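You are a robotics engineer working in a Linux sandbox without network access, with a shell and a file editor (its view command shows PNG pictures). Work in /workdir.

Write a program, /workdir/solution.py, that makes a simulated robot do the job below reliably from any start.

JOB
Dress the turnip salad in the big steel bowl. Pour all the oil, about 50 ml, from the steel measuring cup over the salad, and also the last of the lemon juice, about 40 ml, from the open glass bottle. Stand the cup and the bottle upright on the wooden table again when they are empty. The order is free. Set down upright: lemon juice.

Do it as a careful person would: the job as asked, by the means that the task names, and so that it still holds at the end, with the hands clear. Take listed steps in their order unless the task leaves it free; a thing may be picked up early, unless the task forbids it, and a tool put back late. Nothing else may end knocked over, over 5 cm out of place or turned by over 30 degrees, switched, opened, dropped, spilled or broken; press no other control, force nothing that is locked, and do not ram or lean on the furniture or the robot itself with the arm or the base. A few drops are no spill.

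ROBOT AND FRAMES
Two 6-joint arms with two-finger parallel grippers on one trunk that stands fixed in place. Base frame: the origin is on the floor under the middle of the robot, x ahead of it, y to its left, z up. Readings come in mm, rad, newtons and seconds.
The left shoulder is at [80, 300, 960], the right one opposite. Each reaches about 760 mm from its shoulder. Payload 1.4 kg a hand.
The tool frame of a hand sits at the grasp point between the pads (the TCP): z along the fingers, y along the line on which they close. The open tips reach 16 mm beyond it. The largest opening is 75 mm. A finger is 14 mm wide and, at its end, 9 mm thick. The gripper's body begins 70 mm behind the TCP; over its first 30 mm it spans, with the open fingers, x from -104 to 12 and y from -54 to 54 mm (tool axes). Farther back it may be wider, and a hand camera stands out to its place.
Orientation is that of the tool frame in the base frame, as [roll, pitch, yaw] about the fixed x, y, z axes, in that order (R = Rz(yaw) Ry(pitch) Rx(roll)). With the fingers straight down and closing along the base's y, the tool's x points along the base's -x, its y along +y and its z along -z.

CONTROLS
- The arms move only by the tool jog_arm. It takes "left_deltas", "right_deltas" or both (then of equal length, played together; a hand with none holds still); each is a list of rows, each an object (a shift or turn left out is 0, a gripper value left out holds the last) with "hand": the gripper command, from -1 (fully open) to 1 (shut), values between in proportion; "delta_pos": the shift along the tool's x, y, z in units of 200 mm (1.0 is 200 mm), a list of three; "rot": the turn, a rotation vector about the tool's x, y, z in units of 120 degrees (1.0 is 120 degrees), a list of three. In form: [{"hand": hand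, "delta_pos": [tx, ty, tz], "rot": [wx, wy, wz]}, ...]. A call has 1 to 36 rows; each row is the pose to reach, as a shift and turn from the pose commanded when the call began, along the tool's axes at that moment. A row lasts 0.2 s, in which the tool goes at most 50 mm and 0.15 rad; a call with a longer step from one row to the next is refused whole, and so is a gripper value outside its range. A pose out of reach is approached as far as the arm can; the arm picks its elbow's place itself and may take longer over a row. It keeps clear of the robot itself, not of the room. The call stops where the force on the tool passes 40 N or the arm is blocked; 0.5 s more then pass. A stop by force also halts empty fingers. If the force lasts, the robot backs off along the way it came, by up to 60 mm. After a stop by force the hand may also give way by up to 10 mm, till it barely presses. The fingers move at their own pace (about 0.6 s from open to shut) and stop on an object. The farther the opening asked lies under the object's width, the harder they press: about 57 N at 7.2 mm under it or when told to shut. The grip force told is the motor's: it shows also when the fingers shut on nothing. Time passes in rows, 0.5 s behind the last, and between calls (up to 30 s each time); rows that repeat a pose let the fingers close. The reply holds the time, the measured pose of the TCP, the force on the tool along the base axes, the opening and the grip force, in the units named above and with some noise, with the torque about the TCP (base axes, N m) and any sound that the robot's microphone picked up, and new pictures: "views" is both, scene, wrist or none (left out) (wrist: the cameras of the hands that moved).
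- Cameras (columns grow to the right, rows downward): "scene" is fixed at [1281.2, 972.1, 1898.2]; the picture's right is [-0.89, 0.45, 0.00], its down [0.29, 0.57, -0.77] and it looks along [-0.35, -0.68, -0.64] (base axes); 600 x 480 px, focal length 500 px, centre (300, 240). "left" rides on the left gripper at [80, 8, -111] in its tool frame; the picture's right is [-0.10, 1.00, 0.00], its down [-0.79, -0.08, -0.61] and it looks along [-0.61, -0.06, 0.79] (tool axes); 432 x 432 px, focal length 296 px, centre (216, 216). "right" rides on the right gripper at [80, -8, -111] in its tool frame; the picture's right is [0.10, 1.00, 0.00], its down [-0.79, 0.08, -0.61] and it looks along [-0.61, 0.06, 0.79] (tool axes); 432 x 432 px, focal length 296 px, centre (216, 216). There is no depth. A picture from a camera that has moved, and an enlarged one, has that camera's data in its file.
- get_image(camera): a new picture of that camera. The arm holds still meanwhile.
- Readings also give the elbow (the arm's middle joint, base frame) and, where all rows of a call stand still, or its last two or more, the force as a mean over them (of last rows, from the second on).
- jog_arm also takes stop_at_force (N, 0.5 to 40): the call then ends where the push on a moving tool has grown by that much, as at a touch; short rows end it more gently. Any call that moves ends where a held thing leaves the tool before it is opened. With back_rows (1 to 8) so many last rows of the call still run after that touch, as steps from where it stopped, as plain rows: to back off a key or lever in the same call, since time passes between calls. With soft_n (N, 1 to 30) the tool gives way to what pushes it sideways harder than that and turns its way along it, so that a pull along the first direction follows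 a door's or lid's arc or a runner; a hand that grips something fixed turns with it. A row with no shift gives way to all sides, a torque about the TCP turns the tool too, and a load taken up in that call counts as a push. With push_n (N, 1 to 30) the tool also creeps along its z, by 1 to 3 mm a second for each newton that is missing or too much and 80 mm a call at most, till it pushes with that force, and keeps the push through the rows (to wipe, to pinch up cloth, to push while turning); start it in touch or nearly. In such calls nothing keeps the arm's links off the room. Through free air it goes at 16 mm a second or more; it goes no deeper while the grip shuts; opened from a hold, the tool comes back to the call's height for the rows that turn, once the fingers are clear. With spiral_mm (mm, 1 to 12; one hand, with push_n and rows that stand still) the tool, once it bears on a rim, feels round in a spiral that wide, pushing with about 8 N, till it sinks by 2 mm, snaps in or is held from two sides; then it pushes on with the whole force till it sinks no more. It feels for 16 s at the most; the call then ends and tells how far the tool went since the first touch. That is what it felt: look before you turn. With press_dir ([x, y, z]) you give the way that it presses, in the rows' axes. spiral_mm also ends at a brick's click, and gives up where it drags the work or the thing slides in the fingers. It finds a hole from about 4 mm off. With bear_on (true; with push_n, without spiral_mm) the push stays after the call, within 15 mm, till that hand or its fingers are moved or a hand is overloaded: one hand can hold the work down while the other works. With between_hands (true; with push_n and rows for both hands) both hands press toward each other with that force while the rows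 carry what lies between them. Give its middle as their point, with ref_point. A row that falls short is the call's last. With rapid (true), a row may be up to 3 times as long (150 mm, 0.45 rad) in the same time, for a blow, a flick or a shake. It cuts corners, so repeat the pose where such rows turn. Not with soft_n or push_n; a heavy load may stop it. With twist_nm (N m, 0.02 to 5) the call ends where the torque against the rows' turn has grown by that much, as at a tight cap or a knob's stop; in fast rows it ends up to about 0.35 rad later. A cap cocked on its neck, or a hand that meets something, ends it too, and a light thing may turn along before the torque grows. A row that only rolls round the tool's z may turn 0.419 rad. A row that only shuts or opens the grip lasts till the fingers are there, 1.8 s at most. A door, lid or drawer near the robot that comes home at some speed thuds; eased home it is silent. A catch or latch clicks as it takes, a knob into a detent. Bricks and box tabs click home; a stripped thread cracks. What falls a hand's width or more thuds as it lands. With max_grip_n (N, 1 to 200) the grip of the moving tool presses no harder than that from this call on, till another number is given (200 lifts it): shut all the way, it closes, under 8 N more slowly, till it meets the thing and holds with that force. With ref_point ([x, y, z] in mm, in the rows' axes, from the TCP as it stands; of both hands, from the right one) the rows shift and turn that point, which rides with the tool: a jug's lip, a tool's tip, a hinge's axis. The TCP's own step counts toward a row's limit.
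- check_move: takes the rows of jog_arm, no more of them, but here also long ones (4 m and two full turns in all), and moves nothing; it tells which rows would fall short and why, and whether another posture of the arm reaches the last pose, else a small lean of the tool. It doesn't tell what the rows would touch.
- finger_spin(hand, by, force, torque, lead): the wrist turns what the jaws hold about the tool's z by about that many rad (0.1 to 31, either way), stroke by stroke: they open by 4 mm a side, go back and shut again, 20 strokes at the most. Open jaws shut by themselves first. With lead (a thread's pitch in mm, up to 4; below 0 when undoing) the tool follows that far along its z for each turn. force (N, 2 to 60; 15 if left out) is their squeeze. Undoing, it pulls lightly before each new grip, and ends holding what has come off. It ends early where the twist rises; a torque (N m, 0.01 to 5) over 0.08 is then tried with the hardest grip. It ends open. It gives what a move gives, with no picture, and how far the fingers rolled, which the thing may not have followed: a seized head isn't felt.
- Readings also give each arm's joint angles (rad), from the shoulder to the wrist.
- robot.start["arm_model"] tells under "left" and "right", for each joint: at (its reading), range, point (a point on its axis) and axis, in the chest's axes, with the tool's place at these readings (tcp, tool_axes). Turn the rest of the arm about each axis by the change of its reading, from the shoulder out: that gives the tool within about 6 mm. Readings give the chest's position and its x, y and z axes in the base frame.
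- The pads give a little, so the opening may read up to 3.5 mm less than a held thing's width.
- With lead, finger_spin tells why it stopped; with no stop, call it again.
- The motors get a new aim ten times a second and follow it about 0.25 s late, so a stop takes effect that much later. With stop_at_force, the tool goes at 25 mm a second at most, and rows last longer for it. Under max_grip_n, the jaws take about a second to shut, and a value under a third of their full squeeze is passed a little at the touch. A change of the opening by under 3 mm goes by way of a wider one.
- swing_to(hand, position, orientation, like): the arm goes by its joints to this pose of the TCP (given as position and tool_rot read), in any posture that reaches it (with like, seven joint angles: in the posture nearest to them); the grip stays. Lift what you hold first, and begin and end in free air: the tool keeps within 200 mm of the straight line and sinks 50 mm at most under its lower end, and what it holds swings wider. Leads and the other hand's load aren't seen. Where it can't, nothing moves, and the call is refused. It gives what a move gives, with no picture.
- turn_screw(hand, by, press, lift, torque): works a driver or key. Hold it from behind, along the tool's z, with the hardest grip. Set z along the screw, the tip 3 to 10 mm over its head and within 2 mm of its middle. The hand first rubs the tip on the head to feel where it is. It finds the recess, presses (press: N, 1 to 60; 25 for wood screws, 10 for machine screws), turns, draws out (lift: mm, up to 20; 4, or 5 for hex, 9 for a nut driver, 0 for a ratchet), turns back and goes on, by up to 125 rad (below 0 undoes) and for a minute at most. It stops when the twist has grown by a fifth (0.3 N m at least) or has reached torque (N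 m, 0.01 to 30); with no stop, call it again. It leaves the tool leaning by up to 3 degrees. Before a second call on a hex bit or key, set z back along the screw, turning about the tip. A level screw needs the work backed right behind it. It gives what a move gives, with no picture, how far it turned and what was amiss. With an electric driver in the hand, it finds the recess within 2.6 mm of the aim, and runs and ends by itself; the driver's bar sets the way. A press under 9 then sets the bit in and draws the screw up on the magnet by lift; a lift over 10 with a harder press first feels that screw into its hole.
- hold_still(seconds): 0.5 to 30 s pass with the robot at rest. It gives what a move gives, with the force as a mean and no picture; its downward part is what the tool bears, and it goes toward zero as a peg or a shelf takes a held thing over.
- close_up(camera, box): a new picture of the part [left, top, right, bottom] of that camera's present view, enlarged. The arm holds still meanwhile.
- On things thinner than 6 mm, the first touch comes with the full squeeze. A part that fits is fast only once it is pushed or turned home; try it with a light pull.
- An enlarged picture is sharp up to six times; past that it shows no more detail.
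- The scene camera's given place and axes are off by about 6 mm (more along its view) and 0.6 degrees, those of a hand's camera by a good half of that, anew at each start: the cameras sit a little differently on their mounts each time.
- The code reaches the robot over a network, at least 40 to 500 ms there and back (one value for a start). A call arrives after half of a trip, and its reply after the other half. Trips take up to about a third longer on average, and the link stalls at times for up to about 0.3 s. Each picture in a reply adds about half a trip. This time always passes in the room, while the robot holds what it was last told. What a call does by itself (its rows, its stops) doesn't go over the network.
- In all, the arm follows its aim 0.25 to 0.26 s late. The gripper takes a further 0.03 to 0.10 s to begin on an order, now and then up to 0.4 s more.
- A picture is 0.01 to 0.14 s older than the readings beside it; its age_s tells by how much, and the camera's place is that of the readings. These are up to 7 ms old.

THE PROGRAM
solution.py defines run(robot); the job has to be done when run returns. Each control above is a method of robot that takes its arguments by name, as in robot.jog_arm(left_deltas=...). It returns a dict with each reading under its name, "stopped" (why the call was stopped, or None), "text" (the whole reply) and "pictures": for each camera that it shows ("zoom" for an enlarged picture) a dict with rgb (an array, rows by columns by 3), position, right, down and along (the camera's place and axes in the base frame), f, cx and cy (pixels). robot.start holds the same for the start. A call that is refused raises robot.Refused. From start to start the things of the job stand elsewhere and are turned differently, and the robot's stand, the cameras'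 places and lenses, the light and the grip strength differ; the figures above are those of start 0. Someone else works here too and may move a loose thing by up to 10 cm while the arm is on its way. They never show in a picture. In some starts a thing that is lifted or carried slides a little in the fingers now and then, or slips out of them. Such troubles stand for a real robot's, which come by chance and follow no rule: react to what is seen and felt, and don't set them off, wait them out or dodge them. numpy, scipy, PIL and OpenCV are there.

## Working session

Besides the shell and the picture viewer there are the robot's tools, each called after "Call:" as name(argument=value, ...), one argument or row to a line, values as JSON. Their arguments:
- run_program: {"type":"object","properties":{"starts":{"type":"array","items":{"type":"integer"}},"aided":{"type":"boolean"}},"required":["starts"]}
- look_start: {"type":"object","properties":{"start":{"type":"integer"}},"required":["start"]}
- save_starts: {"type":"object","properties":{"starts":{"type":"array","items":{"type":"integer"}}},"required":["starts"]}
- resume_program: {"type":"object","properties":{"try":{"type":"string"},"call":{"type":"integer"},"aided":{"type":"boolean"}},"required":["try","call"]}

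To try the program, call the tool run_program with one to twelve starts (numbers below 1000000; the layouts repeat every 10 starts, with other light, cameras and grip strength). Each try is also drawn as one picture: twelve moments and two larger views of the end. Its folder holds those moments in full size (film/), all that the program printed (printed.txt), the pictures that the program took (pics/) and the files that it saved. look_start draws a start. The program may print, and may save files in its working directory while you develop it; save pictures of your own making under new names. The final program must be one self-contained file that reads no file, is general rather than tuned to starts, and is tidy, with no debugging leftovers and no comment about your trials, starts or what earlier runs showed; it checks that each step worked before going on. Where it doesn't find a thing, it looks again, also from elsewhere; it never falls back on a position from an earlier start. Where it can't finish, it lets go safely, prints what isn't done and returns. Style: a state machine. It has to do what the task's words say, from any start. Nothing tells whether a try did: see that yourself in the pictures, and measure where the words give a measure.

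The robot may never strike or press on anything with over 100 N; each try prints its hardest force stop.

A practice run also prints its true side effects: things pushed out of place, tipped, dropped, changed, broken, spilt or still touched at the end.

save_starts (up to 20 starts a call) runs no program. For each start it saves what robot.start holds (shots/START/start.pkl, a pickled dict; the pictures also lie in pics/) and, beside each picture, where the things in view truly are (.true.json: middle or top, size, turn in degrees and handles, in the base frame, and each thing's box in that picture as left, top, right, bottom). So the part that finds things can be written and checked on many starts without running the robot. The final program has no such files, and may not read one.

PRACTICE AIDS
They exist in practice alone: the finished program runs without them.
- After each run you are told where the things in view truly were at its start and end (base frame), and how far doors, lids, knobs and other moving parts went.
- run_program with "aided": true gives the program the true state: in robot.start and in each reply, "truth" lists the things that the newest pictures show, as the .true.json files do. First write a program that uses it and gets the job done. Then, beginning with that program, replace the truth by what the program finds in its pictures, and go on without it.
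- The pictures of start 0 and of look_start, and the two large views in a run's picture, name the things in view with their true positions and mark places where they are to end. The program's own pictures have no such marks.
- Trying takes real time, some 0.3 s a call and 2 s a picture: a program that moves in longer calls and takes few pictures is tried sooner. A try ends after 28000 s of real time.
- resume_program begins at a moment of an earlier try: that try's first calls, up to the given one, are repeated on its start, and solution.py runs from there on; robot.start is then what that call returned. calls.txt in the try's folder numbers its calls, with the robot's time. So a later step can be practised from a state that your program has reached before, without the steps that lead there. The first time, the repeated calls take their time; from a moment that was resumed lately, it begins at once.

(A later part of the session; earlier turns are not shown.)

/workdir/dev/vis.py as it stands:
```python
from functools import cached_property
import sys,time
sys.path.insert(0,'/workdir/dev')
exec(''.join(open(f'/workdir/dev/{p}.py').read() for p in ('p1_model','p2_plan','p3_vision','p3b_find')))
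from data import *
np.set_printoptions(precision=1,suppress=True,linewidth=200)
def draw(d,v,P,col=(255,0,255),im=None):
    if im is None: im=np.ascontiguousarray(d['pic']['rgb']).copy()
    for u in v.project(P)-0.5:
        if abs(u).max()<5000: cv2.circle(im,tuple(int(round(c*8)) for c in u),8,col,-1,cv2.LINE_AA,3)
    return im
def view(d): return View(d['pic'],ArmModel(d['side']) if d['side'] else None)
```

```bash
cd /workdir/dev; cat p5_job.py
```

```text
# ---------------------------------------------------------------- the job

SURVEY_PLACES = ((560, 330), (560, 0), (560, -330))
MAX_ATTEMPTS, MAX_POURS, MAX_STEPS = 6, 3, 200


class State(Enum):
    RAISE_HANDS = auto()
    SURVEY = auto()
    NEXT_VESSEL = auto()
    SIGHT = auto()
    APPROACH = auto()
    ALIGN = auto()
    GRIP = auto()
    LIFT = auto()
    CARRY = auto()
    POUR = auto()
    CARRY_BACK = auto()
    SET_DOWN = auto()
    LET_GO = auto()
    INSPECT = auto()
    PARK = auto()
    DONE = auto()


@dataclass
class Chore:
    """How far the emptying of one vessel has got."""
    vessel: Vessel
    attempts: int = 0
    pours: int = 0
    empty: bool = False
    stands: bool = False
    trouble: str = ''


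class Job:
    """A state machine: each state is the method of its name, which does one step, checks it and names the next."""

    def __init__(self, robot):
        self.robot = robot
        self.eyes = Eyes(robot)
        self.arms = [Arm(robot, 'left'), Arm(robot, 'right')]
        self.table = Table(USUAL_TABLE_HEIGHT, {})
        self.chores = [Chore(CUP), Chore(BOTTLE)]
        self.waiting = list(self.chores)
        self.chore = self.arm = self.grasp = self.plan = None
        self.home = None            # the tool's pose at which it takes the vessel and stands it down
        self.empty_give = None      # the joints' give there without a load
        self.slid = 0.0             # how far the bottle has slid down in the fingers

    @property
    def vessel(self):
        return self.chore.vessel

    def run(self):
        state = State.RAISE_HANDS
        while state is not State.DONE:
            state = getattr(self, state.name.lower())()
        for chore in self.chores:
            if not chore.empty:
                print(f'Not done: the {chore.vessel.contents} is not all poured ({chore.trouble}).')
            if not chore.stands:
                print(f'Not done: the {chore.vessel.name} was not seen standing on the table ({chore.trouble}).')

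    # ---- helpers

    def note(self, trouble, state):
        print(f'{self.vessel.name}: {trouble}')
        self.chore.trouble = trouble
        return state

    def holding(self):
        return self.vessel.held_width[0] <= self.arm.opening <= self.vessel.held_width[1]

    def arms_nearest(self, position):
        return sorted(self.arms, key=lambda arm: np.linalg.norm(arm.base - position))

    def travel(self, arm, pose):
        path = plan_travel(arm, self.table, arm.goal, pose)
        return path is not None and arm.follow(path)

    def bear(self, path, speed=70.0, spin=0.45):
        """Take the vessel gently along the path, as long as it is held well."""
        return self.arm.follow(path, speed, spin, rows_per_call=10, as_long_as=self.holding)

    def look_from_above(self, arm, thing, near, reach=170):
        """Find the thing with the hand's camera, from one side after another, and note where it stands."""
        points = near + np.r_[circle(thing.radius + 20, thing.height, 8), circle(thing.radius + 20, 0, 0 if thing is BOWL else 8)]
        if thing is CUP and thing in self.table.standing:
            points = np.r_[points, place(self.table.standing[CUP], CupLook.handle[0][::12])]
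        for aside in (0.0, 0.7, -0.7):
            pose = plan_overview(arm, self.table, points, aside)
            if pose is not None and self.travel(arm, pose):
                sighting = self.eyes.find(thing, near, reach, arm)
                if sighting:
                    self.table.put(thing, sighting.stand)
                    return sighting
        return None

    def look_from_afar(self, thing, near, reach):
        """Find the thing with the scene camera and note where it stands."""
        sighting = self.eyes.find(thing, near, reach)
        if sighting:
            self.table.put(thing, sighting.on_table(thing, self.table.height))
        return sighting

    def search(self, thing):
        """Look all over the table for the thing, first with the scene camera, then with the hands."""
        self.table.standing.pop(thing, None)
        spots = [self.table.spot(xy) for xy in SURVEY_PLACES]
        if any(self.look_from_afar(thing, near, 250) for near in spots):
            return True
        for near in spots:
            arm = self.arms_nearest(near)[0]
            sighting = self.look_from_above(arm, thing, near, reach=250)
            self.travel(arm, arm.rest())
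            if sighting:
                return True
        return False

    def bowl_has_moved(self):
        before = self.table.bowl
        self.look_from_afar(BOWL, before, 130)
        return np.linalg.norm(self.table.bowl - before) > 15

    def sight_thing(self, thing):
        sighting = self.look_from_above(self.arm, thing, self.table.standing[thing][0])
        if not sighting and self.search(thing):
            sighting = self.look_from_above(self.arm, thing, self.table.standing[thing][0])
        return sighting

    def leaning_grasp(self, lean):
        """The tool's pose for the grasp, with as much of the hand's error of aim made up for as the joints allow."""
        position, R = compose(self.table.standing[self.vessel], self.grasp.tool)
        spin = Rotation.from_matrix(lean).as_rotvec()
        stops = position + np.r_[self.grasp.approach, [0 * UP, LIFT * UP]]
        for share in (1.0, 0.75, 0.5, 0.25, 0.0):
            leaning = Rotation.from_rotvec(share * spin).as_matrix() @ R
            if self.arm.joints((stops, leaning))[1].min() > JOINT_ROOM:
                break
        return position, leaning

    def after_mishap(self):
        """What to do when a move with the vessel has ended early: it is never let go of in the air."""
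        arm = self.arm
        if arm.opening < CUP.held_width[0]:
            return self.note('it slipped out of the fingers', State.LET_GO)
        if self.vessel is BOTTLE and not self.holding():
            self.slid = np.interp(arm.opening, *BOTTLE_SHOULDER) - BOTTLE.grip_point[2]
        over_home = np.linalg.norm((arm.measured[0] - self.home[0])[:2]) < 25
        trouble = 'the arm was stopped' if self.holding() else 'it has slid in the fingers'
        return self.note(trouble, State.SET_DOWN if over_home else State.CARRY_BACK)

    # ---- states

    def raise_hands(self):
        for arm in self.arms:
            up = arm.aimed(arm.goal[0] + [-10, 0, 105], rad(5))
            arm.follow(join(line(arm.goal, up), arm.swing_path(up, arm.rest())))
        return State.SURVEY

    def survey(self):
        for xy in SURVEY_PLACES[1::-1] + SURVEY_PLACES[2:]:
            sighting = self.eyes.find(BOWL, self.table.spot(xy), 250)
            if sighting:
                self.eyes.scene_shift[2] = np.clip(self.table.height - sighting.stand[0][2], -40, 40)
                self.table.put(BOWL, sighting.stand)
                self.table.set_height(sighting.stand[0][2] + self.eyes.scene_shift[2])
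                break
        for thing in (BOWL, CUP, BOTTLE):
            if thing not in self.table.standing:
                self.search(thing)
        return State.NEXT_VESSEL

    def next_vessel(self):
        if not self.waiting:
            return State.DONE
        self.chore = self.waiting.pop(0)
        for thing in (BOWL, self.vessel):
            if thing not in self.table.standing and not self.search(thing):
                return self.note(f'the {thing.name} was not found', State.NEXT_VESSEL)
        arms = self.arms_nearest(self.table.standing[self.vessel][0])
        self.arm = next((arm for arm in arms if plan_grasp(arm, self.table, self.vessel)), arms[0])
        return State.SIGHT

    def sight(self):
        self.chore.attempts += 1
        if self.chore.attempts > MAX_ATTEMPTS:
            return State.PARK
        if not self.sight_thing(BOWL):
            return self.note('the bowl was not found', State.PARK)
        from_afar = self.eyes.find(BOWL, self.table.bowl, 130)
        if from_afar:
            self.eyes.scene_shift += self.table.bowl - from_afar.on_table(BOWL, self.table.height)[0]
        self.chore.stands = bool(self.sight_thing(self.vessel))
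        return State.APPROACH if self.chore.stands else self.note('it was not found', State.PARK)

    def approach(self):
        self.grasp = plan_grasp(self.arm, self.table, self.vessel)
        if not self.grasp:
            return self.note('no grasp was found from which it can be poured', State.SIGHT)
        self.home = self.leaning_grasp(np.eye(3))
        if not self.travel(self.arm, shifted(self.home, self.grasp.approach[0])):
            return self.note('the hand did not get to it', State.SIGHT)
        return State.ALIGN

    def align(self):
        arm, vessel, look = self.arm, self.vessel, LOOKS[self.vessel]
        lean, slack = np.eye(3), 14.0
        for offset in self.grasp.approach:
            for _ in range(4):
                if not (arm.go(shifted(self.home, offset), speed=80.0) and arm.settle(within=3.0)):
                    return self.note('the hand was held up on its way in', State.LET_GO)
                tool, stand = arm.measured[0], self.table.standing[vessel]
                guess = tool + lean @ (stand[0] - tool), lean @ stand[1]
                apparent, score = look.track(self.eyes.whole(arm), guess, slack)
                found = levelled(vessel, apparent, tool)
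                if (score < look.enough_close or np.linalg.norm(found[0] - stand[0]) > 3.5 * slack
                        or angle_between(found[1], stand[1]) > rad(15) or tilt_of(apparent[1]) > rad(11)):
                    return self.note('it is not where it was seen', State.LET_GO)
                self.eyes.scene_shift[2] += found[0][2] - self.table.height
                self.table.set_height(found[0][2])
                self.table.put(vessel, (found[0], stand[1]))
                lean, slack = lean_of(apparent[1]), 7.0
                before, self.home = self.home, self.leaning_grasp(lean)
                if np.linalg.norm(self.home[0] - before[0]) < 6 and angle_between(self.home[1], before[1]) < rad(4):
                    break
            else:
                return self.note('the pictures of it do not agree', State.LET_GO)
        return State.GRIP

    def grip(self):
        arm = self.arm
        if not (arm.follow(through(arm.goal, shifted(self.home, self.grasp.approach[-1]), self.home), speed=50.0)
                and arm.settle()):
            return self.note('the hand was held up on its way in', State.LET_GO)
        self.empty_give, self.slid, self.plan = arm.give(arm.measured), 0.0, None
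        arm.grip(shut=True)
        return State.LIFT if self.holding() else self.note('the fingers missed it', State.LET_GO)

    def lift(self):
        self.chore.stands = False
        return State.CARRY if self.bear(line(self.arm.goal, shifted(self.home, LIFT * UP))) else self.after_mishap()

    def carry(self):
        arm, vessel = self.arm, self.vessel
        self.bowl_has_moved()
        plan = plan_pour(arm, self.table, vessel, self.grasp.hold, arm.goal)
        if plan is None:
            return self.note('no way was found to pour it', State.CARRY_BACK)
        self.plan = plan
        for leg in (plan.carry, plan.tipping(self.grasp.hold, 0, vessel.flow_tilt - rad(10))):
            if not self.bear(leg):
                return self.after_mishap()
            if self.bowl_has_moved():
                return self.note('the bowl has moved', State.CARRY)
        return State.POUR

    def pour(self):
        arm, vessel, tip = self.arm, self.vessel, self.plan.tip
        tipped = self.bear(self.plan.tipping(self.grasp.hold, vessel.flow_tilt - rad(10), np.pi), spin=0.22)
        if tipped:
            self.robot.hold_still(seconds=vessel.drain_seconds)
            self.chore.pours += 1
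        reached = np.argmin(angle_between(tip[1], arm.goal[1]))
        upright = arm.follow(backward(pick(tip, slice(reached + 1))), 110.0, 0.5, rows_per_call=12)
        return State.CARRY_BACK if tipped and upright and self.holding() else self.after_mishap()

    def carry_back(self):
        arm, vessel = self.arm, self.vessel
        self.bowl_has_moved()
        hold = compose(self.grasp.hold, (-self.slid * UP, np.eye(3)))
        way = plan_return(arm, self.table, vessel, hold, shifted(self.home, self.slid * UP), arm.goal)
        if way:
            self.home, path = shifted(way[0], -self.slid * UP), way[1]
        else:
            path = shifted(backward(self.plan.carry), self.slid * UP) if self.plan else line(arm.goal, arm.goal)
        arm.follow(path, 90.0, 0.45, rows_per_call=12)
        return State.SET_DOWN if arm.opening >= CUP.held_width[0] else self.after_mishap()

    def set_down(self):
        arm = self.arm
        if not self.slid and arm.goal[0][2] > self.home[0][2] + LIFT - 5:
            arm.go(shifted(self.home, (LIFT - 10) * UP), speed=50.0)
        if not arm.lower_to_touch(self.home[0][2] - 25):
            self.note('the table was not felt under it', None)
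        arm.relax(self.empty_give)
        self.table.put(self.vessel, levelled(self.vessel, compose(self.home, self.grasp.hold), self.home[0]))
        return State.LET_GO

    def let_go(self):
        arm = self.arm
        arm.grip(shut=False)
        start = arm.goal
        arm.follow(through(start, *[shifted(start, offset) for offset in self.grasp.approach[::-1]]), speed=70.0)
        return State.INSPECT if self.chore.pours else State.SIGHT

    def inspect(self):
        sighting = self.sight_thing(self.vessel)
        self.chore.stands = bool(sighting)
        if not sighting:
            return self.note('it was not found again', State.PARK)
        look = LOOKS[self.vessel]
        print('      liquid', look.liquid(sighting.view, sighting.apparent))
        self.chore.empty = True
        return State.PARK

    def park(self):
        self.travel(self.arm, self.arm.rest())
        return State.NEXT_VESSEL


def run(robot):
    Job(robot).run()
```

```bash
cd /workdir/dev; cat p4_arm.py
```

```text
# ---------------------------------------------------------------- driving an arm

ROW_SECONDS, MAX_ROWS = 0.2, 36
MAX_GIVE = 0.2


class Arm(ArmModel):
    """One arm of the robot. Its joints give under load, so it tells apart the pose that is wanted (goal),
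    the pose that was commanded to get there (aim) and the pose that is read (measured)."""

    def __init__(self, robot, side):
        super().__init__(side)
        self.robot = robot
        self.read(robot.start)
        self.aim = self.goal = self.measured

    def read(self, reply):
        self.measured = (np.array(reply[self.side + '_position'], float),
                         Rotation.from_euler('xyz', reply[self.side + '_tool_rot']).as_matrix())
        self.opening = reply[self.side + '_gripper_width']

    def give(self, pose):
        """By how much each joint's command lies beyond the pose."""
        return np.clip(self.joints(self.aim)[0] - self.joints(pose)[0], -MAX_GIVE, MAX_GIVE)

    def jog(self, rows, hand=None):
        """Send one call with the given poses as its rows; tells whether it ran to its end."""
        poses = [self.aim] + [pick(rows, i) for i in range(len(rows[0]))]
        rows = join(*[line(a, b, 48.0, 0.145) for a, b in zip(poses, poses[1:])])
        shift, spin = compose(invert(self.aim), rows)
        spin = Rotation.from_matrix(spin).as_rotvec()
        deltas = [{'delta_pos': (s / 200).tolist(), 'rot': (w / rad(120)).tolist()} for s, w in zip(shift, spin)]
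        if hand is not None:
            deltas = [dict(row, hand=hand) for row in deltas]
        give = self.give(self.measured)
        reply = self.robot.jog_arm(**{self.side + '_deltas': deltas})
        self.read(reply)
        if not reply['stopped'] and 'out of reach' not in reply['text']:
            self.aim = pick(rows, -1)
            return True
        self.goal = self.measured
        self.aim = self.goal if 'now the measured one' in reply['text'] else self.pose(self.joints(self.goal)[0] + give)
        return False

    def follow(self, path, speed=160.0, spin=0.55, rows_per_call=MAX_ROWS - 6, adapt=True, as_long_as=None):
        """Go smoothly along the path at speed (mm/s) and spin (rad/s) at most; tells whether it got to the end.
        With adapt, each call makes up for the give that the joints showed at the end of the last one.
        The test as_long_as is made after each call."""
        p, R = np.vstack([self.goal[0], path[0]]), np.concatenate([self.goal[1][None], path[1]])
        seconds = np.maximum(np.linalg.norm(np.diff(p, axis=0), axis=1) / speed, angle_between(R[:-1], R[1:]) / spin)
        clock = np.r_[0, np.cumsum(seconds + 1e-6)]
        calls = int(np.ceil(clock[-1] / (ROW_SECONDS * (rows_per_call - 2))))
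        n = int(np.ceil(clock[-1] / calls / ROW_SECONDS)) + 2
        pace = np.minimum(np.minimum(np.arange(1, n + 1), np.arange(n, 0, -1)) / 3, 1)
        for call in range(calls):
            index = np.interp((call + np.cumsum(pace) / pace.sum()) / calls * clock[-1], clock, np.arange(len(clock)))
            i = np.minimum(index.astype(int), len(p) - 2)
            f = (index - i)[:, None]
            step = Rotation.from_matrix(np.swapaxes(R[i], 1, 2) @ R[i + 1]).as_rotvec()
            rows = p[i] + f * (p[i + 1] - p[i]), R[i] @ Rotation.from_rotvec(f * step).as_matrix()
            give = self.give(self.goal)
            if adapt:
                give = give + np.minimum(np.arange(1, n + 1) / min(n, 5), 1)[:, None] * (self.give(self.measured) - give)
            q = np.clip(self.joints(rows)[0] + give, JOINT_LOW + 0.015, JOINT_HIGH - 0.015)
            q[:, 2] = np.maximum(q[:, 2], FOREARM_BEND + 0.1)
            if not self.jog(self.pose(q)):
                return False
            self.goal = pick(rows, -1)
            if as_long_as and not as_long_as():
                return False
        return True

    def go(self, pose, **options):
        return self.follow(line(self.goal, pose), **options)

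    def miss(self):
        return np.linalg.norm(self.goal[0] - self.measured[0])

    def settle(self, within=1.5):
        """Take out what sag and friction leave between the tool and its goal."""
        for _ in range(4):
            if self.miss() < within or not self.go(self.goal):
                break
        return self.miss() < within + 5

    def lower_to_touch(self, lowest):
        """Go down in short steps until the tool stays behind; tells whether it did so above the given height."""
        lag = max(self.measured[0][2] - self.goal[0][2], 0)
        while self.measured[0][2] > lowest:
            if not self.go(shifted(self.goal, -5 * UP), adapt=False):
                return True
            if self.measured[0][2] - self.goal[0][2] > lag + 11:
                return True
        return False

    def relax(self, give):
        """Stay where the tool is, with the command only so far beyond it as an empty hand needs."""
        self.goal = self.measured
        self.jog(line(self.aim, self.pose(self.joints(self.goal)[0] + give), 6.0))

    def grip(self, shut):
        self.jog(pick(line(self.aim, self.aim), [0] * 4), hand=1.0 if shut else -1.0)
```

```bash
cd /workdir/dev; cat p3_vision.py p3b_find.py
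```

```text
# ---------------------------------------------------------------- seeing

class View:
    """A picture with its camera. For a hand's camera, the part that the fingers may cover counts as unseen."""

    def __init__(self, picture, arm=None, shift=0.0):
        self.pose = np.asarray(picture['position']) + shift, np.c_[picture['right'], picture['down'], picture['along']]
        self.focal, self.centre = picture['f'], np.array([picture['cx'], picture['cy']])
        self.rgb = np.ascontiguousarray(picture['rgb'], np.float32) / 255
        self.size = np.array(self.rgb.shape[1::-1])
        self.free = np.ones(self.rgb.shape[:2], np.float32)
        self.lean_slack = rad(4) if arm else rad(0.5)
        if arm:
            self.free *= arm.in_view(100 * self.rays(1))
        self.fields = {}

    def rays(self, step):
        u, v = np.meshgrid(*[(np.arange(0.5, n, step) - c) / self.focal for n, c in zip(self.size, self.centre)])
        return np.dstack([u, v, np.ones_like(u)])

    def points_at_height(self, z, step, up=UP):
        """Where a grid of pixels meets a level plane, if up is how the vertical appears."""
        rays = self.rays(step).reshape(-1, 3) @ self.pose[1].T
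        along = (z - self.pose[0][2]) / np.where(np.abs(rays @ up) < 0.02, np.inf, rays @ up)
        return (self.pose[0] + along[:, None] * rays)[along > 0]

    def project(self, points):
        local = (points - self.pose[0]) @ self.pose[1]
        return self.centre + self.focal * local[..., :2] / np.maximum(local[..., 2:], 1.0)

    def pixels_per_mm(self, point):
        return self.focal / max((point - self.pose[0]) @ self.pose[1][:, 2], 30.0)

    @staticmethod
    def sample(image, pixels):
        flat = (pixels - 0.5).astype(np.float32).reshape(-1, pixels.shape[-2], 2)
        parts = [cv2.remap(image, flat[i:i + 30000], None, cv2.INTER_LINEAR) for i in range(0, len(flat), 30000)]
        return np.concatenate(parts).reshape(pixels.shape[:-1] + image.shape[2:])

    def at(self, image, pose, points):
        return self.sample(image, self.project(place(pose, points)))

    def average(self, image, pose, points):
        """The image's mean over those of the points that are in view."""
        pixels = self.project(place(pose, points))
        seen = self.sample(self.free, pixels)
        return (self.sample(image, pixels) * seen).sum(-1) / np.maximum(seen.sum(-1), len(points) / 6)

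    @cached_property
    def gradients(self):
        lab = cv2.GaussianBlur(cv2.cvtColor(self.rgb, cv2.COLOR_RGB2Lab) * np.float32([1, 1.5, 1.5]), (0, 0), 1.0)
        return cv2.Scharr(lab, -1, 1, 0) / 32, cv2.Scharr(lab, -1, 0, 1) / 32

    @cached_property
    def warmth(self):
        """About 0 for steel, and well above it for wood, salad and oil."""
        red, _, blue = cv2.split(cv2.GaussianBlur(self.rgb, (0, 0), 1.0))
        return (red - blue) / (red + blue + 0.1)

    @cached_property
    def steel(self):
        """From 0 to 1: how much greyer than the table's wood each pixel is."""
        wood = max(np.percentile(self.warmth[self.free > 0], 75), 0.2)
        return ramp(self.warmth / wood, 0.9, 0.55)

    @cached_property
    def salad(self):
        """From 0 to 1: how yellow and full of edges it is round each pixel."""
        gx, gy = self.gradients
        return ramp(cv2.GaussianBlur(np.hypot(gx[..., 0], gy[..., 0]), (0, 0), 3), 1.0, 2.5) * ramp(self.warmth, 0.15, 0.3)

    @cached_property
    def yellowness(self):
        """Above 0 for oil and juice, below it for the redder wood."""
        red, green, blue = cv2.split(cv2.GaussianBlur(self.rgb, (0, 0), 1.0))
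        return (2 * green - red - blue) / (red + green + blue + 0.1)

    @cached_property
    def greenness(self):
        red, green, blue = cv2.split(cv2.GaussianBlur(self.rgb, (0, 0), 0.6))
        return (green - np.maximum(red, blue)) / (red + green + blue + 0.15)

    def edges(self, spread):
        """The edges' directions as doubled angles, scaled by the contrast nearby and spread over so many pixels."""
        if spread not in self.fields:
            gx, gy = self.gradients
            power = (gx * gx + gy * gy).sum(-1)
            scale = np.sqrt(power + 1e-6) * (np.sqrt(cv2.GaussianBlur(power, (0, 0), 5)) + 1.0)
            field = np.dstack([(gx * gx - gy * gy).sum(-1), 2 * (gx * gy).sum(-1)]) * (self.free / scale)[..., None]
            self.fields[spread] = cv2.GaussianBlur(field, (0, 0), spread) * float(np.sqrt(1 + spread ** 2 / 2))
        return self.fields[spread]

    def trace(self, pose, outline):
        """The pixels of an outline's points, and its normals there."""
        pixels = self.project(place(pose, outline[0]))
        ahead = unit(self.project(place(pose, outline[0] + outline[1])) - pixels)
        return pixels, ahead[..., ::-1] * [-1, 1]

    def edge_strength(self, pixels, normals, spread):
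        field, nx, ny = self.sample(self.edges(spread), pixels), normals[..., 0], normals[..., 1]
        return field[..., 0] * (nx * nx - ny * ny) + field[..., 1] * 2 * nx * ny

    def match(self, pose, outline, spread, least_seen=0.7):
        """How much of the outline's visible part lies on edges, from about 0 to 1."""
        pixels, normals = self.trace(pose, outline)
        seen = np.maximum(self.sample(self.free, pixels).mean(-1), least_seen)
        return np.tanh(self.edge_strength(pixels, normals, spread)).mean(-1) / seen

    def snap(self, poses, outline, width, height, height_slack):
        """Draw the poses onto the edges within width pixels of the outline, and toward standing on the table."""
        position, R = poses
        stiffness = np.diag(np.array([300, 300, 300, self.lean_slack, self.lean_slack, 1.0]) ** -2.0)
        for width in np.geomspace(max(width, 2.5), 2.5, 10):
            pixels, normals = self.trace((position, R), outline)
            offsets = np.linspace(-width, width, 15)
            across = pixels[..., None, :] + offsets[:, None] * normals[..., None, :]
            strength = np.maximum(self.edge_strength(across, normals[..., None, :], 0.7 if width < 9 else 1.5), 0)
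            pull = strength ** 3 * np.exp(-2.5 * (offsets / width) ** 2) + 1e-4
            miss = (pull * offsets).sum(-1) / pull.sum(-1)
            weight = np.tanh(3 * pull.max(-1)) / (1 + (2.5 * miss / width) ** 2) / (0.5 * width) ** 2
            points = place((position, R), outline[0])
            local = (points - self.pose[0]) @ self.pose[1]
            depth = np.maximum(local[..., 2:], 1.0)
            slope = np.concatenate([normals, -(normals * local[..., :2]).sum(-1, keepdims=True) / depth], -1)
            slope = slope @ self.pose[1].T * self.focal / depth
            J = np.concatenate([slope, np.cross(points - position[:, None], slope)], -1)
            up, away = R[..., 2], position - self.pose[0]
            J = np.concatenate([J, np.c_[up, np.cross(up, away)][:, None]], 1)
            miss = np.c_[miss, height - self.pose[0][2] - (away * up).sum(-1)]
            weight = np.c_[weight, np.full(len(up), height_slack ** -2.0)]
            target = np.einsum('kni,kn->ki', J, weight * miss) - np.c_[0 * up, np.cross(UP, up)] @ stiffness
            step = np.linalg.solve(np.einsum('kni,kn,knj->kij', J, weight, J) + stiffness, target[..., None])[..., 0]
            position, R = position + step[:, :3], Rotation.from_rotvec(step[:, 3:]).as_matrix() @ R
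        return position, R


def hoop(radius, z, n):
    """An outline is a pair: points, and short steps along the line from each."""
    points = circle(radius, z, n)
    return points, np.cross(UP, points) * 0.1 / radius


def polyline(corners, n):
    corners = np.asarray(corners, float)
    length = np.r_[0, np.cumsum(np.linalg.norm(np.diff(corners, axis=0), axis=1))]
    s = (np.arange(n) + 0.5) / n * length[-1]
    here, ahead = [np.stack([np.interp(t, length, c) for c in corners.T], -1) for t in (s, s + 0.1)]
    return here, ahead - here


def disc(radius, z):
    return np.concatenate([circle(radius * k / 3, z, 6 * k) for k in (1, 2, 3)])


class Appearance:
    """How a thing shows in pictures: a level circle to search for, further outlines, and its colours."""
    radius = height = 0.0
    details = ()

    def __init__(self):
        self.circle = hoop(self.radius, self.height, 64)
        self.outline = join(self.circle, *self.details)

    def colours(self, view, poses):
        """From 0 to 1: how well the colours fit."""
        raise NotImplementedError

    def turned(self, view, poses):
        """The poses, turned about their own z so that the details fit."""
        return poses

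    def score(self, view, poses, spread):
        return view.match(poses, self.circle, spread) * self.colours(view, poses)

    def top(self, pose):
        return pose[0] + self.height * pose[1][:, 2]

    def spread(self, view, foot):
        return float(np.clip(np.round(self.radius * view.pixels_per_mm(foot + self.height * UP) / 14), 1, 8))

    def search(self, view, near, reach):
        """The likeliest poses within reach of a place on the table, best first, each with its score."""
        spread = self.spread(view, near)
        across = unit(np.cross(near - view.pose[0], UP))
        guesses = []
        for nod in (-1.3, 0, 1.3) if view.lean_slack > rad(1) else (0,):
            R = Rotation.from_rotvec(nod * view.lean_slack * across).as_matrix()
            feet = view.points_at_height(near[2] + self.height, 1.5 * spread, R[:, 2]) - self.height * R[:, 2]
            feet = feet[np.linalg.norm((feet - near)[:, :2], axis=1) < reach]
            guesses.append((feet, np.tile(R, (len(feet), 1, 1))))
        poses = join(*guesses)
        if not len(poses[0]):
            return []
        score = view.match(poses, pick(self.circle, slice(0, None, 4)), spread) + self.colours(view, poses)
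        poses = view.snap(pick(poses, best_apart(poses[0], score, self.radius / 3, 12)), self.circle, 3 * spread, near[2], 15)
        poses = view.snap(self.turned(view, poses), self.outline, 2 * spread, near[2], 15)
        score = self.score(view, poses, max(0.7, spread / 4))
        return [(pick(poses, i), score[i]) for i in best_apart(poses[0], score, 2 * self.radius, 4)]

    def track(self, view, guess, slack):
        """The pose close to the guess that fits a picture from nearby, which may show only a part, and its score."""
        random = np.random.default_rng(0)
        middle = guess[0] + self.grip_point @ guess[1].T
        lean = Rotation.from_rotvec(random.normal(0, view.lean_slack * min(slack / 12, 1), (6000, 3))).as_matrix()
        poses = middle + random.normal(0, slack, (6000, 3)) + rotate(lean, guess[0] - middle), lean @ guess[1]
        poses = self.facing(view, poses)
        poses = pick(poses, best_apart(poses[0], self.close_score(view, poses, 4.0), 2.0, 32))
        poses = view.snap(poses, self.close_outline, 14, guess[0][2], 25)
        score = self.close_score(view, poses, 1.0)
        astray = np.linalg.norm(place(poses, self.grip_point[None])[:, 0] - middle, axis=1) / slack
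        best = np.argmax(score - 0.004 * astray ** 2)
        return pick(poses, best), score[best]

    def facing(self, view, poses):
        return poses


class BowlLook(Appearance):
    radius, height = BOWL.radius, BOWL.height - 1.5
    details = (hoop(113, BOWL.height - 1, 48),)
    surroundings = circle(160, height, 12)
    enough, enough_by_hand = 0.5, 0.5

    def colours(self, view, poses):
        return ramp(view.average(view.salad, poses, disc(70, self.height - 10)), 0.05, 0.25)


class CupLook(Appearance):
    radius, height = 39.3, 51.5
    handle = polyline([(x, y, HANDLE_HEIGHT) for x, y in (
        (48, 8.2), (80, 8.2), (100, 9.2), (115, 10.1), (121, 8.3), (124.5, 4), (125.3, 0),
        (124.5, -4), (121, -8.3), (115, -10.1), (100, -9.2), (80, -8.2), (48, -8.2))], 48)
    details = (handle,)
    close_outline = join(hoop(radius, height, 64), handle)
    grip_point = CUP.grip_point
    surroundings = circle(150, height, 12)
    enough, enough_by_hand, enough_close = 0.6, 0.75, 0.5

    def colours(self, view, poses):
        return ramp(view.average(view.steel, poses, disc(32, self.height)), 0.1, 0.45)

    def handle_score(self, view, poses, spread):
        blade = np.array([(x, y, HANDLE_HEIGHT) for x in range(52, 120, 11) for y in (-4, 4)])
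        return view.match(poses, self.handle, spread) * (0.5 + 0.5 * view.average(view.steel, poses, blade))

    def turned(self, view, poses):
        R = poses[1][:, None] @ turn('z', rad(np.arange(0, 360, 1.5)))
        score = self.handle_score(view, (poses[0][:, None], R), min(self.spread(view, poses[0][0]), 3.0))
        return poses[0], R[np.arange(len(R)), score.argmax(1)]

    def score(self, view, poses, spread):
        rim = view.match(poses, self.circle, spread) * self.colours(view, poses)
        return np.sqrt(ramp(rim, 0, 1) * ramp(self.handle_score(view, poses, spread), 0, 1))

    def close_score(self, view, poses, spread):
        return view.match(poses, self.close_outline, spread, 0.3) * self.colours(view, poses)

    def liquid(self, view, pose):
        """How much yellower the inside is low down than near the rim, as far as it shows through the opening."""
        eye = (view.pose[0] - pose[0]) @ pose[1]
        wall = np.concatenate([circle(36, z, 48) for z in range(2, 46, 2)] + [disc(30, 2)])
        through_rim = wall + (eye - wall) * (self.height - wall[:, 2:]) / (eye[2] - wall[:, 2:])
        wall = wall[np.hypot(*through_rim[:, :2].T) < self.radius - 4]
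        low, high = wall[wall[:, 2] < 12], wall[wall[:, 2] > 24]
        if len(low) < 5:
            return 0.0
        return np.median(view.at(view.yellowness, pose, low)) - np.median(view.at(view.yellowness, pose, high))


class BottleLook(Appearance):
    """The glass hardly shows, but the green ring on its neck does, and so do the label and the juice."""
    radius, height = 15.5, 165.0
    juice = join(hoop(27.3, 21, 24), hoop(27.3, 3.5, 24))
    details = (juice,)
    sides = join(*[polyline([(-4, s * r, low), (-4, s * r, high)], n)
                   for s in (1, -1) for r, low, high, n in ((27, 4, 21, 8), (29.7, 25, 105, 14))])
    close_outline = join(hoop(radius, height, 32), juice, sides, hoop(30, 42, 16), hoop(30, 105, 16))
    grip_point = BOTTLE.grip_point
    surroundings = np.r_[circle(45, 0, 6), circle(45, 190, 6)]
    enough, enough_by_hand, enough_close = 0.55, 0.55, 0.42

    def colours(self, view, poses):
        inside, on, outside = [view.at(view.greenness, poses, circle(r, self.height, 12)) for r in (6, 13.8, 22)]
        return ramp(ramp(on - np.maximum(inside, outside), 0.005, 0.035).mean(-1), 0.1, 0.75)

    def facing(self, view, poses):
        toward = rotate(np.swapaxes(poses[1], 1, 2), poses[0] - view.pose[0])
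        return poses[0], poses[1] @ turn('z', np.arctan2(toward[:, 1], toward[:, 0]))

    def close_score(self, view, poses, spread):
        return view.match(poses, self.close_outline, spread, 0.6)

    def liquid(self, view, pose):
        """How much yellower the foot is than the table beside it."""
        pose = pick(self.facing(view, (pose[0][None], pose[1][None])), 0)
        inside, beside = [np.stack(grid([-15, -5, 5], across, [5, 10]), -1) for across in ([-12, -4, 4, 12], [-48, -40, 40, 48])]
        return np.median(view.at(view.yellowness, pose, inside)) - np.median(view.at(view.yellowness, pose, beside))


LOOKS = {BOWL: BowlLook(), CUP: CupLook(), BOTTLE: BottleLook()}


@dataclass
class Sighting:
    view: View
    apparent: tuple         # the pose that fits the picture; it leans as much as the camera's aim is off
    stand: tuple            # the same, set level

    def on_table(self, thing, height):
        """The stand, moved along the line of sight until it is on a table of this height."""
        ray = LOOKS[thing].top(self.stand) - self.view.pose[0]
        return shifted(self.stand, ray * (height - self.stand[0][2]) / ray[2])


def levelled(thing, apparent, pivot):
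    """The pose of a standing thing that appears to lean, with the lean taken out by a turn about the pivot."""
    back = lean_of(apparent[1]).T
    return pivot + back @ (apparent[0] - pivot), back @ apparent[1] if thing is CUP else np.eye(3)


class Eyes:
    """The cameras: a hand's where an arm is named, else the scene camera."""

    def __init__(self, robot):
        self.robot = robot
        self.scene_shift = np.zeros(3)

    def whole(self, arm):
        return View(self.robot.get_image(camera=arm.side)['pictures'][arm.side], arm)

    def enlarged(self, whole, arm, points):
        pixels = whole.project(points)
        half = np.clip((np.ptp(pixels, axis=0) / whole.size).max() / 2, 1 / 12, 0.48) * whole.size
        middle = np.clip((pixels.min(0) + pixels.max(0)) / 2, half, whole.size - half)
        box = np.r_[middle - half, middle + half].round().astype(int).tolist()
        picture = self.robot.close_up(camera=arm.side if arm else 'scene', box=box)['pictures']['zoom']
        return View(picture, arm, 0.0 if arm else self.scene_shift)

    def find(self, thing, near, reach, arm=None):
        """A sighting of the thing, standing within reach of a place on the table, or None."""
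        look = LOOKS[thing]
        whole = self.whole(arm) if arm else View(self.robot.start['pictures']['scene'], shift=self.scene_shift)
        wide = whole if arm else self.enlarged(whole, arm, near + circle(reach + look.radius, look.height, 12))
        for guess, score in look.search(wide, near, reach)[:3]:
            if score < 0.1:
                break
            view = self.enlarged(whole, arm, place(guess, look.surroundings))
            for pose, score in look.search(view, np.r_[look.top(guess)[:2], near[2]], 90)[:1]:
                stand = levelled(thing, pose, arm.measured[0] if arm else look.top(pose))
                likely = tilt_of(pose[1]) < rad(12) and np.linalg.norm(stand[0] - near) < reach + 50
                if likely and score > (look.enough_by_hand if arm else look.enough):
                    return Sighting(view, pose, stand)
        return None
```

```bash
cd /workdir/dev; cat spy2.py; cat w1.py; cat lg.py; cat t_empty.py; cat t_plan.py; ls
```

```text
# ======== development logging (not part of the final program)
import pickle, time, traceback
np.set_printoptions(precision=1, suppress=True, linewidth=220)
NAMES = {BOWL: 'steel salad bowl', CUP: 'measuring cup', BOTTLE: 'lemon juice bottle'}
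def true_stand(T, thing):
    t = T[NAMES[thing]]; p = np.array(t['centre'], float); R = turn('z', rad(t['yaw'])) if thing is CUP else np.eye(3)
    if thing is CUP: p = p - 43.5 * R[:, 0]
    p[2] -= thing.height / 2
    return p, R
class Spy:
    def __init__(s, robot):
        s.r = robot; s.start = robot.start; s.Refused = robot.Refused; s.n = 0; s.clock = 0; s.state = ''; s.job = None; s.pics = []; s.moves = []
        s.truth = {t['name']: t for t in robot.start.get('truth', [])}
    def __getattr__(s, name):
        def f(**kw):
            r = getattr(s.r, name)(**kw); s.n += 1; s.clock = r.get('clock', s.clock); j = s.job
            new = {t['name']: t for t in r.get('truth', [])} if r.get('pictures') else {}
            for k, t in new.items():
                if k in s.truth and k in NAMES.values() and np.linalg.norm(np.subtract(t['centre'], s.truth[k]['centre'])) > 4 and not (
                        j.chore and k == NAMES[j.vessel] and s.state in ('LIFT', 'CARRY', 'POUR', 'CARRY_BACK', 'SET_DOWN')):
                    print('      TRUE MOVE', k, np.subtract(t['centre'], s.truth[k]['centre']), 'tilt', t.get('tilt'))
            s.truth.update(new)
            for cam, p in r.get('pictures', {}).items():
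                a = next((a for a in j.arms if a.side == kw.get('camera')), None)
                s.pics.append(dict(n=s.n, tag=s.state, pic=p, cam=kw.get('camera'), zoom=cam == 'zoom', side=a and a.side, tool=j.arm and j.arm.measured, vessel=j.chore and j.vessel.name,
                                   truth=dict(s.truth), grasp=j.grasp and (j.grasp.tool, j.grasp.hold), pours=j.chore and j.chore.pours, standing={t.name: p for t, p in j.table.standing.items()}))
            if name == 'jog_arm':
                side = 'left' if 'left_deltas' in kw else 'right'; a = next(a for a in j.arms if a.side == side)
                s.moves.append(dict(n=s.n, tag=s.state, side=side, aim=a.aim, goal=a.goal, kw=kw, reply={k: v for k, v in r.items() if k not in ('pictures', 'truth')}))
                extra = [l for l in r['text'].split('\n') if not l.startswith(('left_', 'right_', 'chest', 'clock', 'left joints', 'right joints'))]
                if extra or r['stopped']: print('   !!', s.n, r['stopped'], extra)
            return r
        return f
def held_report(job, tag):
    spy, arm, v = job.robot, job.arm, job.vessel
    if not spy.truth: return
    o = compose(arm.measured, job.grasp.hold)
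    whole = View(spy.start['pictures']['scene']); state = spy.state; spy.state = state if state in ('LIFT', 'CARRY', 'POUR', 'CARRY_BACK', 'SET_DOWN') else 'LIFT'
    job.eyes.enlarged(whole, None, o[0] + o[1][:, 2] * v.height / 2 + circle(190, 0, 8)); spy.pics[-1]['tag'] = 'dbg ' + tag
    if tag in HELD_PICS: job.eyes.whole(arm); spy.pics[-1]['tag'] = 'held ' + tag
    spy.state = state
    t = spy.truth[NAMES[v]]; mid = place(o, np.array([[43.5, 0, 26]] if v is CUP else [[0, 0, 94]]))[0]; d = np.array(t['centre']) - mid
    lip = place(o, circle(v.mouth_radius, v.height, 36)); lip = lip[np.argmin(lip[:, 2])] + d; b = true_stand(spy.truth, BOWL)[0]
    low = np.min(gaps_to(BOWL, (b, np.eye(3)), place(o, v.balls[:, :3]) + d, v.balls[:, 3]))
    print('      [%d] %-8s' % (spy.n, tag), 'miss', arm.measured[0] - arm.goal[0], 'sag', arm.measured[0] - arm.aim[0], 'w', arm.opening, 'tilt goal %.0f read %.0f true %s' % (
        np.degrees(tilt_of(arm.goal[1] @ job.grasp.hold[1])), np.degrees(tilt_of(o[1])), t['tilt']), 'true-read', d, 'lip-bowl', lip - b - 126 * UP, 'gap %.0f' % low)
import builtins
LOG = []
def print(*a, **k):
    LOG.append(' '.join(str(x) for x in a))
    if not LOG[-1].startswith((' ', '[')) or '!!' in LOG[-1] or 'TRUE' in LOG[-1]: builtins.print(LOG[-1][:300])
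HELD_PICS = ('lift',)
REPORT = ('GRIP', 'LIFT', 'CARRY', 'CARRY_BACK', 'SET_DOWN')
ONLY = None
def instrument():
    for st in State:
        if st is State.DONE: continue
        def wrap(f, st=st):
            def g(self):
                self.robot.state = st.name; t = time.process_time(); print('[%d] %.0fs %s' % (self.robot.n, self.robot.clock, st.name))
                out = f(self)
                if st.name in REPORT: held_report(self, st.name.lower())
                return out
            return g
        setattr(Job, st.name.lower(), wrap(getattr(Job, st.name.lower())))
    find0, track0, follow0, go0, relax0 = Eyes.find, Appearance.track, Arm.follow, Arm.go, Arm.relax
    def find(self, thing, near, reach, arm=None):
        s = find0(self, thing, near, reach, arm); T = self.robot.truth; msg = 'none'
        if s:
            sc = LOOKS[thing].score(s.view, (s.apparent[0][None], s.apparent[1][None]), max(0.7, LOOKS[thing].spread(s.view, s.apparent[0]) / 4))[0]
            self.robot.pics[-1]['found'] = (thing.name, s.apparent)
            msg = '%s score %.2f lean %.1f' % (s.stand[0], sc, np.degrees(tilt_of(s.apparent[1])))
            if NAMES[thing] in T: ts = true_stand(T, thing); msg += ' err %s yaw %.0f' % (s.stand[0] - ts[0], np.degrees(angle_between(ts[1], s.stand[1])))
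        print('      [%d] find' % self.robot.n, thing.name, arm.side if arm else 'scene', msg)
        return s
    def track(self, view, guess, slack):
        p, s = track0(self, view, guess, slack); g = self.grip_point[None]; SPY.pics[-1]['found'] = ('track', p)
        print('      [%d] track %.2f' % (SPY.n, s), 'off', (place(p, g) - place(guess, g))[0], 'lean', np.degrees(Rotation.from_matrix(lean_of(p[1])).as_rotvec()[:2]), 'miss %.1f' % SPY.job.arm.miss())
        return p, s
    def follow(self, path, *a, **kw):
        if SPY.state == 'POUR' and a[1] < 0.3 and SPY.truth:
            for part in np.array_split(np.arange(len(path[0])), 3):
                if not follow0(self, pick(path, part), *a, **kw): return False
                held_report(SPY.job, 'flow')
            return True
        return follow0(self, path, *a, **kw)
    def go(self, pose, **kw):
        ok = go0(self, pose, **kw)
        if SPY.state == 'SET_DOWN': print('        down: goal %.1f measured %.1f' % (self.goal[0][2] - SPY.job.home[0][2], self.measured[0][2] - SPY.job.home[0][2]), (self.measured[0] - self.goal[0])[:2])
        return ok
    Eyes.find, Appearance.track, Arm.follow, Arm.go = find, track, follow, go
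def run(robot):
    global SPY
    SPY = Spy(robot); instrument(); SPY.job = Job(SPY)
    if ONLY: SPY.job.waiting = SPY.job.chores = [c for c in SPY.job.chores if c.vessel is ONLY]
    try: SPY.job.run()
    except Exception: traceback.print_exc(file=__import__('sys').stdout)
    print('end', SPY.n, SPY.clock)
    open('log.txt', 'w').write('\n'.join(LOG) + '\n')
    pickle.dump(dict(pics=SPY.pics, moves=SPY.moves), open('log.pkl', 'wb'))
from lg import *
import numpy as np
for pat in sys.argv[1].split(','):
  for name,L in logs(pat):
    for side in ('left','right'):
        ms=[m for m in L['moves'] if m['side']==side and m['tag'] in ('GRIP','LIFT','CARRY','POUR','CARRY_BACK','SET_DOWN') and m['reply'][side+'_gripper_width']<70]
        out=[];last=None
        for m in ms:
            w=m['reply'][side+'_gripper_width']
            if w!=last: out.append('%s%.0f:%.1f'%(m['tag'][:2].lower(),m['reply']['clock']-ms[0]['reply']['clock'],w)); last=w
        print(name,side[0],'F',ms and ms[1]['reply'][side+'_grip_force'],' '.join(out))
import sys,pickle,glob,re
sys.path.insert(0,'/workdir/dev')
from mont import mont
def logs(pat):
    for f in sorted(glob.glob(f'/workdir/runs/{pat}/log.pkl'),key=lambda f:(f.split('/')[3][:3],int(re.search(r'start(\d+)',f)[1]))):
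        yield f.split('/')[3], pickle.load(open(f,'rb'))
if __name__=='__main__':
    # lg.py 'pattern,pattern' 'python filter on d' cols scale
    ims=[];lab=[]
    for pat in sys.argv[1].split(','):
        for name,L in logs(pat):
            for d in L['pics']:
                if eval(sys.argv[2],{},dict(d,t=d['tag'],v=(d['vessel'] or '')[:1])): ims.append(d['pic']['rgb']); lab.append(f"{name[:3]}/{name[9:]} {d['n']} {d['tag']}")
    print(len(ims)); mont(ims[:48],'/workdir/v/a.png',int(sys.argv[3]),float(sys.argv[4]),lab)
from vis import *
from lg import logs
ims=[];lab=[]
which=sys.argv[1]
for pat in sys.argv[2].split(','):
  for name,L in logs(pat):
    for d in L['pics']:
        if d.get('found') and d['found'][0]==which and d['side'] and d['found'][1][0][0]<800:
            v=view(d); p=d['found'][1]; thing=CUP if which[0]=='m' else BOTTLE; look=LOOKS[thing]
            val=look.liquid(v,p)
            print(name,d['n'],'EMPTY' if d['pours'] else 'full ',np.round(val,3).tolist())
            u=v.project(place(p,np.r_[circle(45,0,12),circle(45,55,12)])); lo=np.maximum(u.min(0).astype(int),0); hi=u.max(0).astype(int)
            ims.append(cv2.resize(d['pic']['rgb'][lo[1]:hi[1],lo[0]:hi[0]],(150,150))); lab.append(f"{name[9:]} {'E' if d['pours'] else 'F'} {np.ravel(val)[0]:.2f}")
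mont(ims[:60],'/workdir/v/%s.png'%which[0],10,1,lab)
import sys,json,time
from functools import cached_property
exec(open('/workdir/dev/p1_model.py').read()+open('/workdir/dev/p2_plan.py').read())
np.set_printoptions(precision=0,suppress=True,linewidth=200)
def table_from_truth(th):
    T={t['name']:t for t in th}
    c=T['measuring cup']; Rc=turn('z',rad(c['yaw'])); pc=np.array(c['centre'])-43.5*Rc[:,0]; pc[2]=890
    pb=np.array(T['lemon juice bottle']['centre']); pb[2]=890
    bw=np.array(T['steel salad bowl']['centre']); bw[2]=890
    return Table(890.,{BOWL:(bw,np.eye(3)),CUP:(pc,Rc),BOTTLE:(pb,np.eye(3))})
def layout(s): return table_from_truth(json.load(open(f'/workdir/shots/{s}/pics/000_scene.true.json'))['things'])
def report(table,v,arm,tag=''):
    t=time.time(); g=plan_grasp(arm,table,v)
    if g is None: print(tag,v.name,'NO GRASP',table.standing[v][0],np.degrees(np.arctan2(table.standing[v][1][1,0],table.standing[v][1][0,0])).round(),table.bowl); return False
    at=compose(table.standing[v],g.tool); p=plan_pour(arm,table,v,g.hold,shifted(at,LIFT*UP))
    q=arm.joints(p.tip)[0]; W=lambda q:np.degrees(np.r_[q[1:4].sum(),q[4:]])
    o=compose(p.tip,g.hold); tl=np.degrees(tilt_of(o[1])); lipz=place(o,circle(v.mouth_radius,v.height,24))[...,2].min(-1)-1016
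    print(tag,v.name[:6],'grasp',W(arm.joints(at)[0]),'az',np.degrees(np.arctan2(g.tool[0][1],g.tool[0][0])).round(),'lean',np.degrees(np.pi-tilt_of(g.tool[1])).round(),'gap',table.clearance(*arm.balls(at,75),skip=v).round(),'own',gaps_to(v,table.standing[v],*arm.balls(at,75))[14:].min().round(),'room %.2f'%arm.joints(at)[1],'| pour',W(q[0]),W(q[-1]),'tilt',tl[[0,-1]],'lip',lipz[tl>np.degrees(v.flow_tilt)][::9],'room %.2f %.2f'%(arm.joints(p.carry)[1].min(),arm.joints(p.tip)[1].min()),len(p.carry[0]),'%.1fs'%(time.time()-t))
    return True
if __name__=='__main__':
    for v,side in ((CUP,'left'),(BOTTLE,'right'))[:int(sys.argv[1]) if len(sys.argv)>1 else 2]:
        for s in range(10):
            report(layout(s),v,ArmModel(side),s)
aided1.py
build.sh
camerr.pkl
collect.py
core.py
data.py
explore2.py
k.py
kin.py
lg.py
m1.py
m2.py
m3.py
m4.py
mont.py
o1.txt
old
p1_model.py
p2_plan.py
p3_vision.py
p3b_find.py
p4_arm.py
p5_job.py
show.py
spy.py
spy2.py
t2.py
t3.py
t_empty.py
t_find.py
t_over.py
t_plan.py
t_rand.py
t_ring.py
t_track.py
vis.py
w1.py
```

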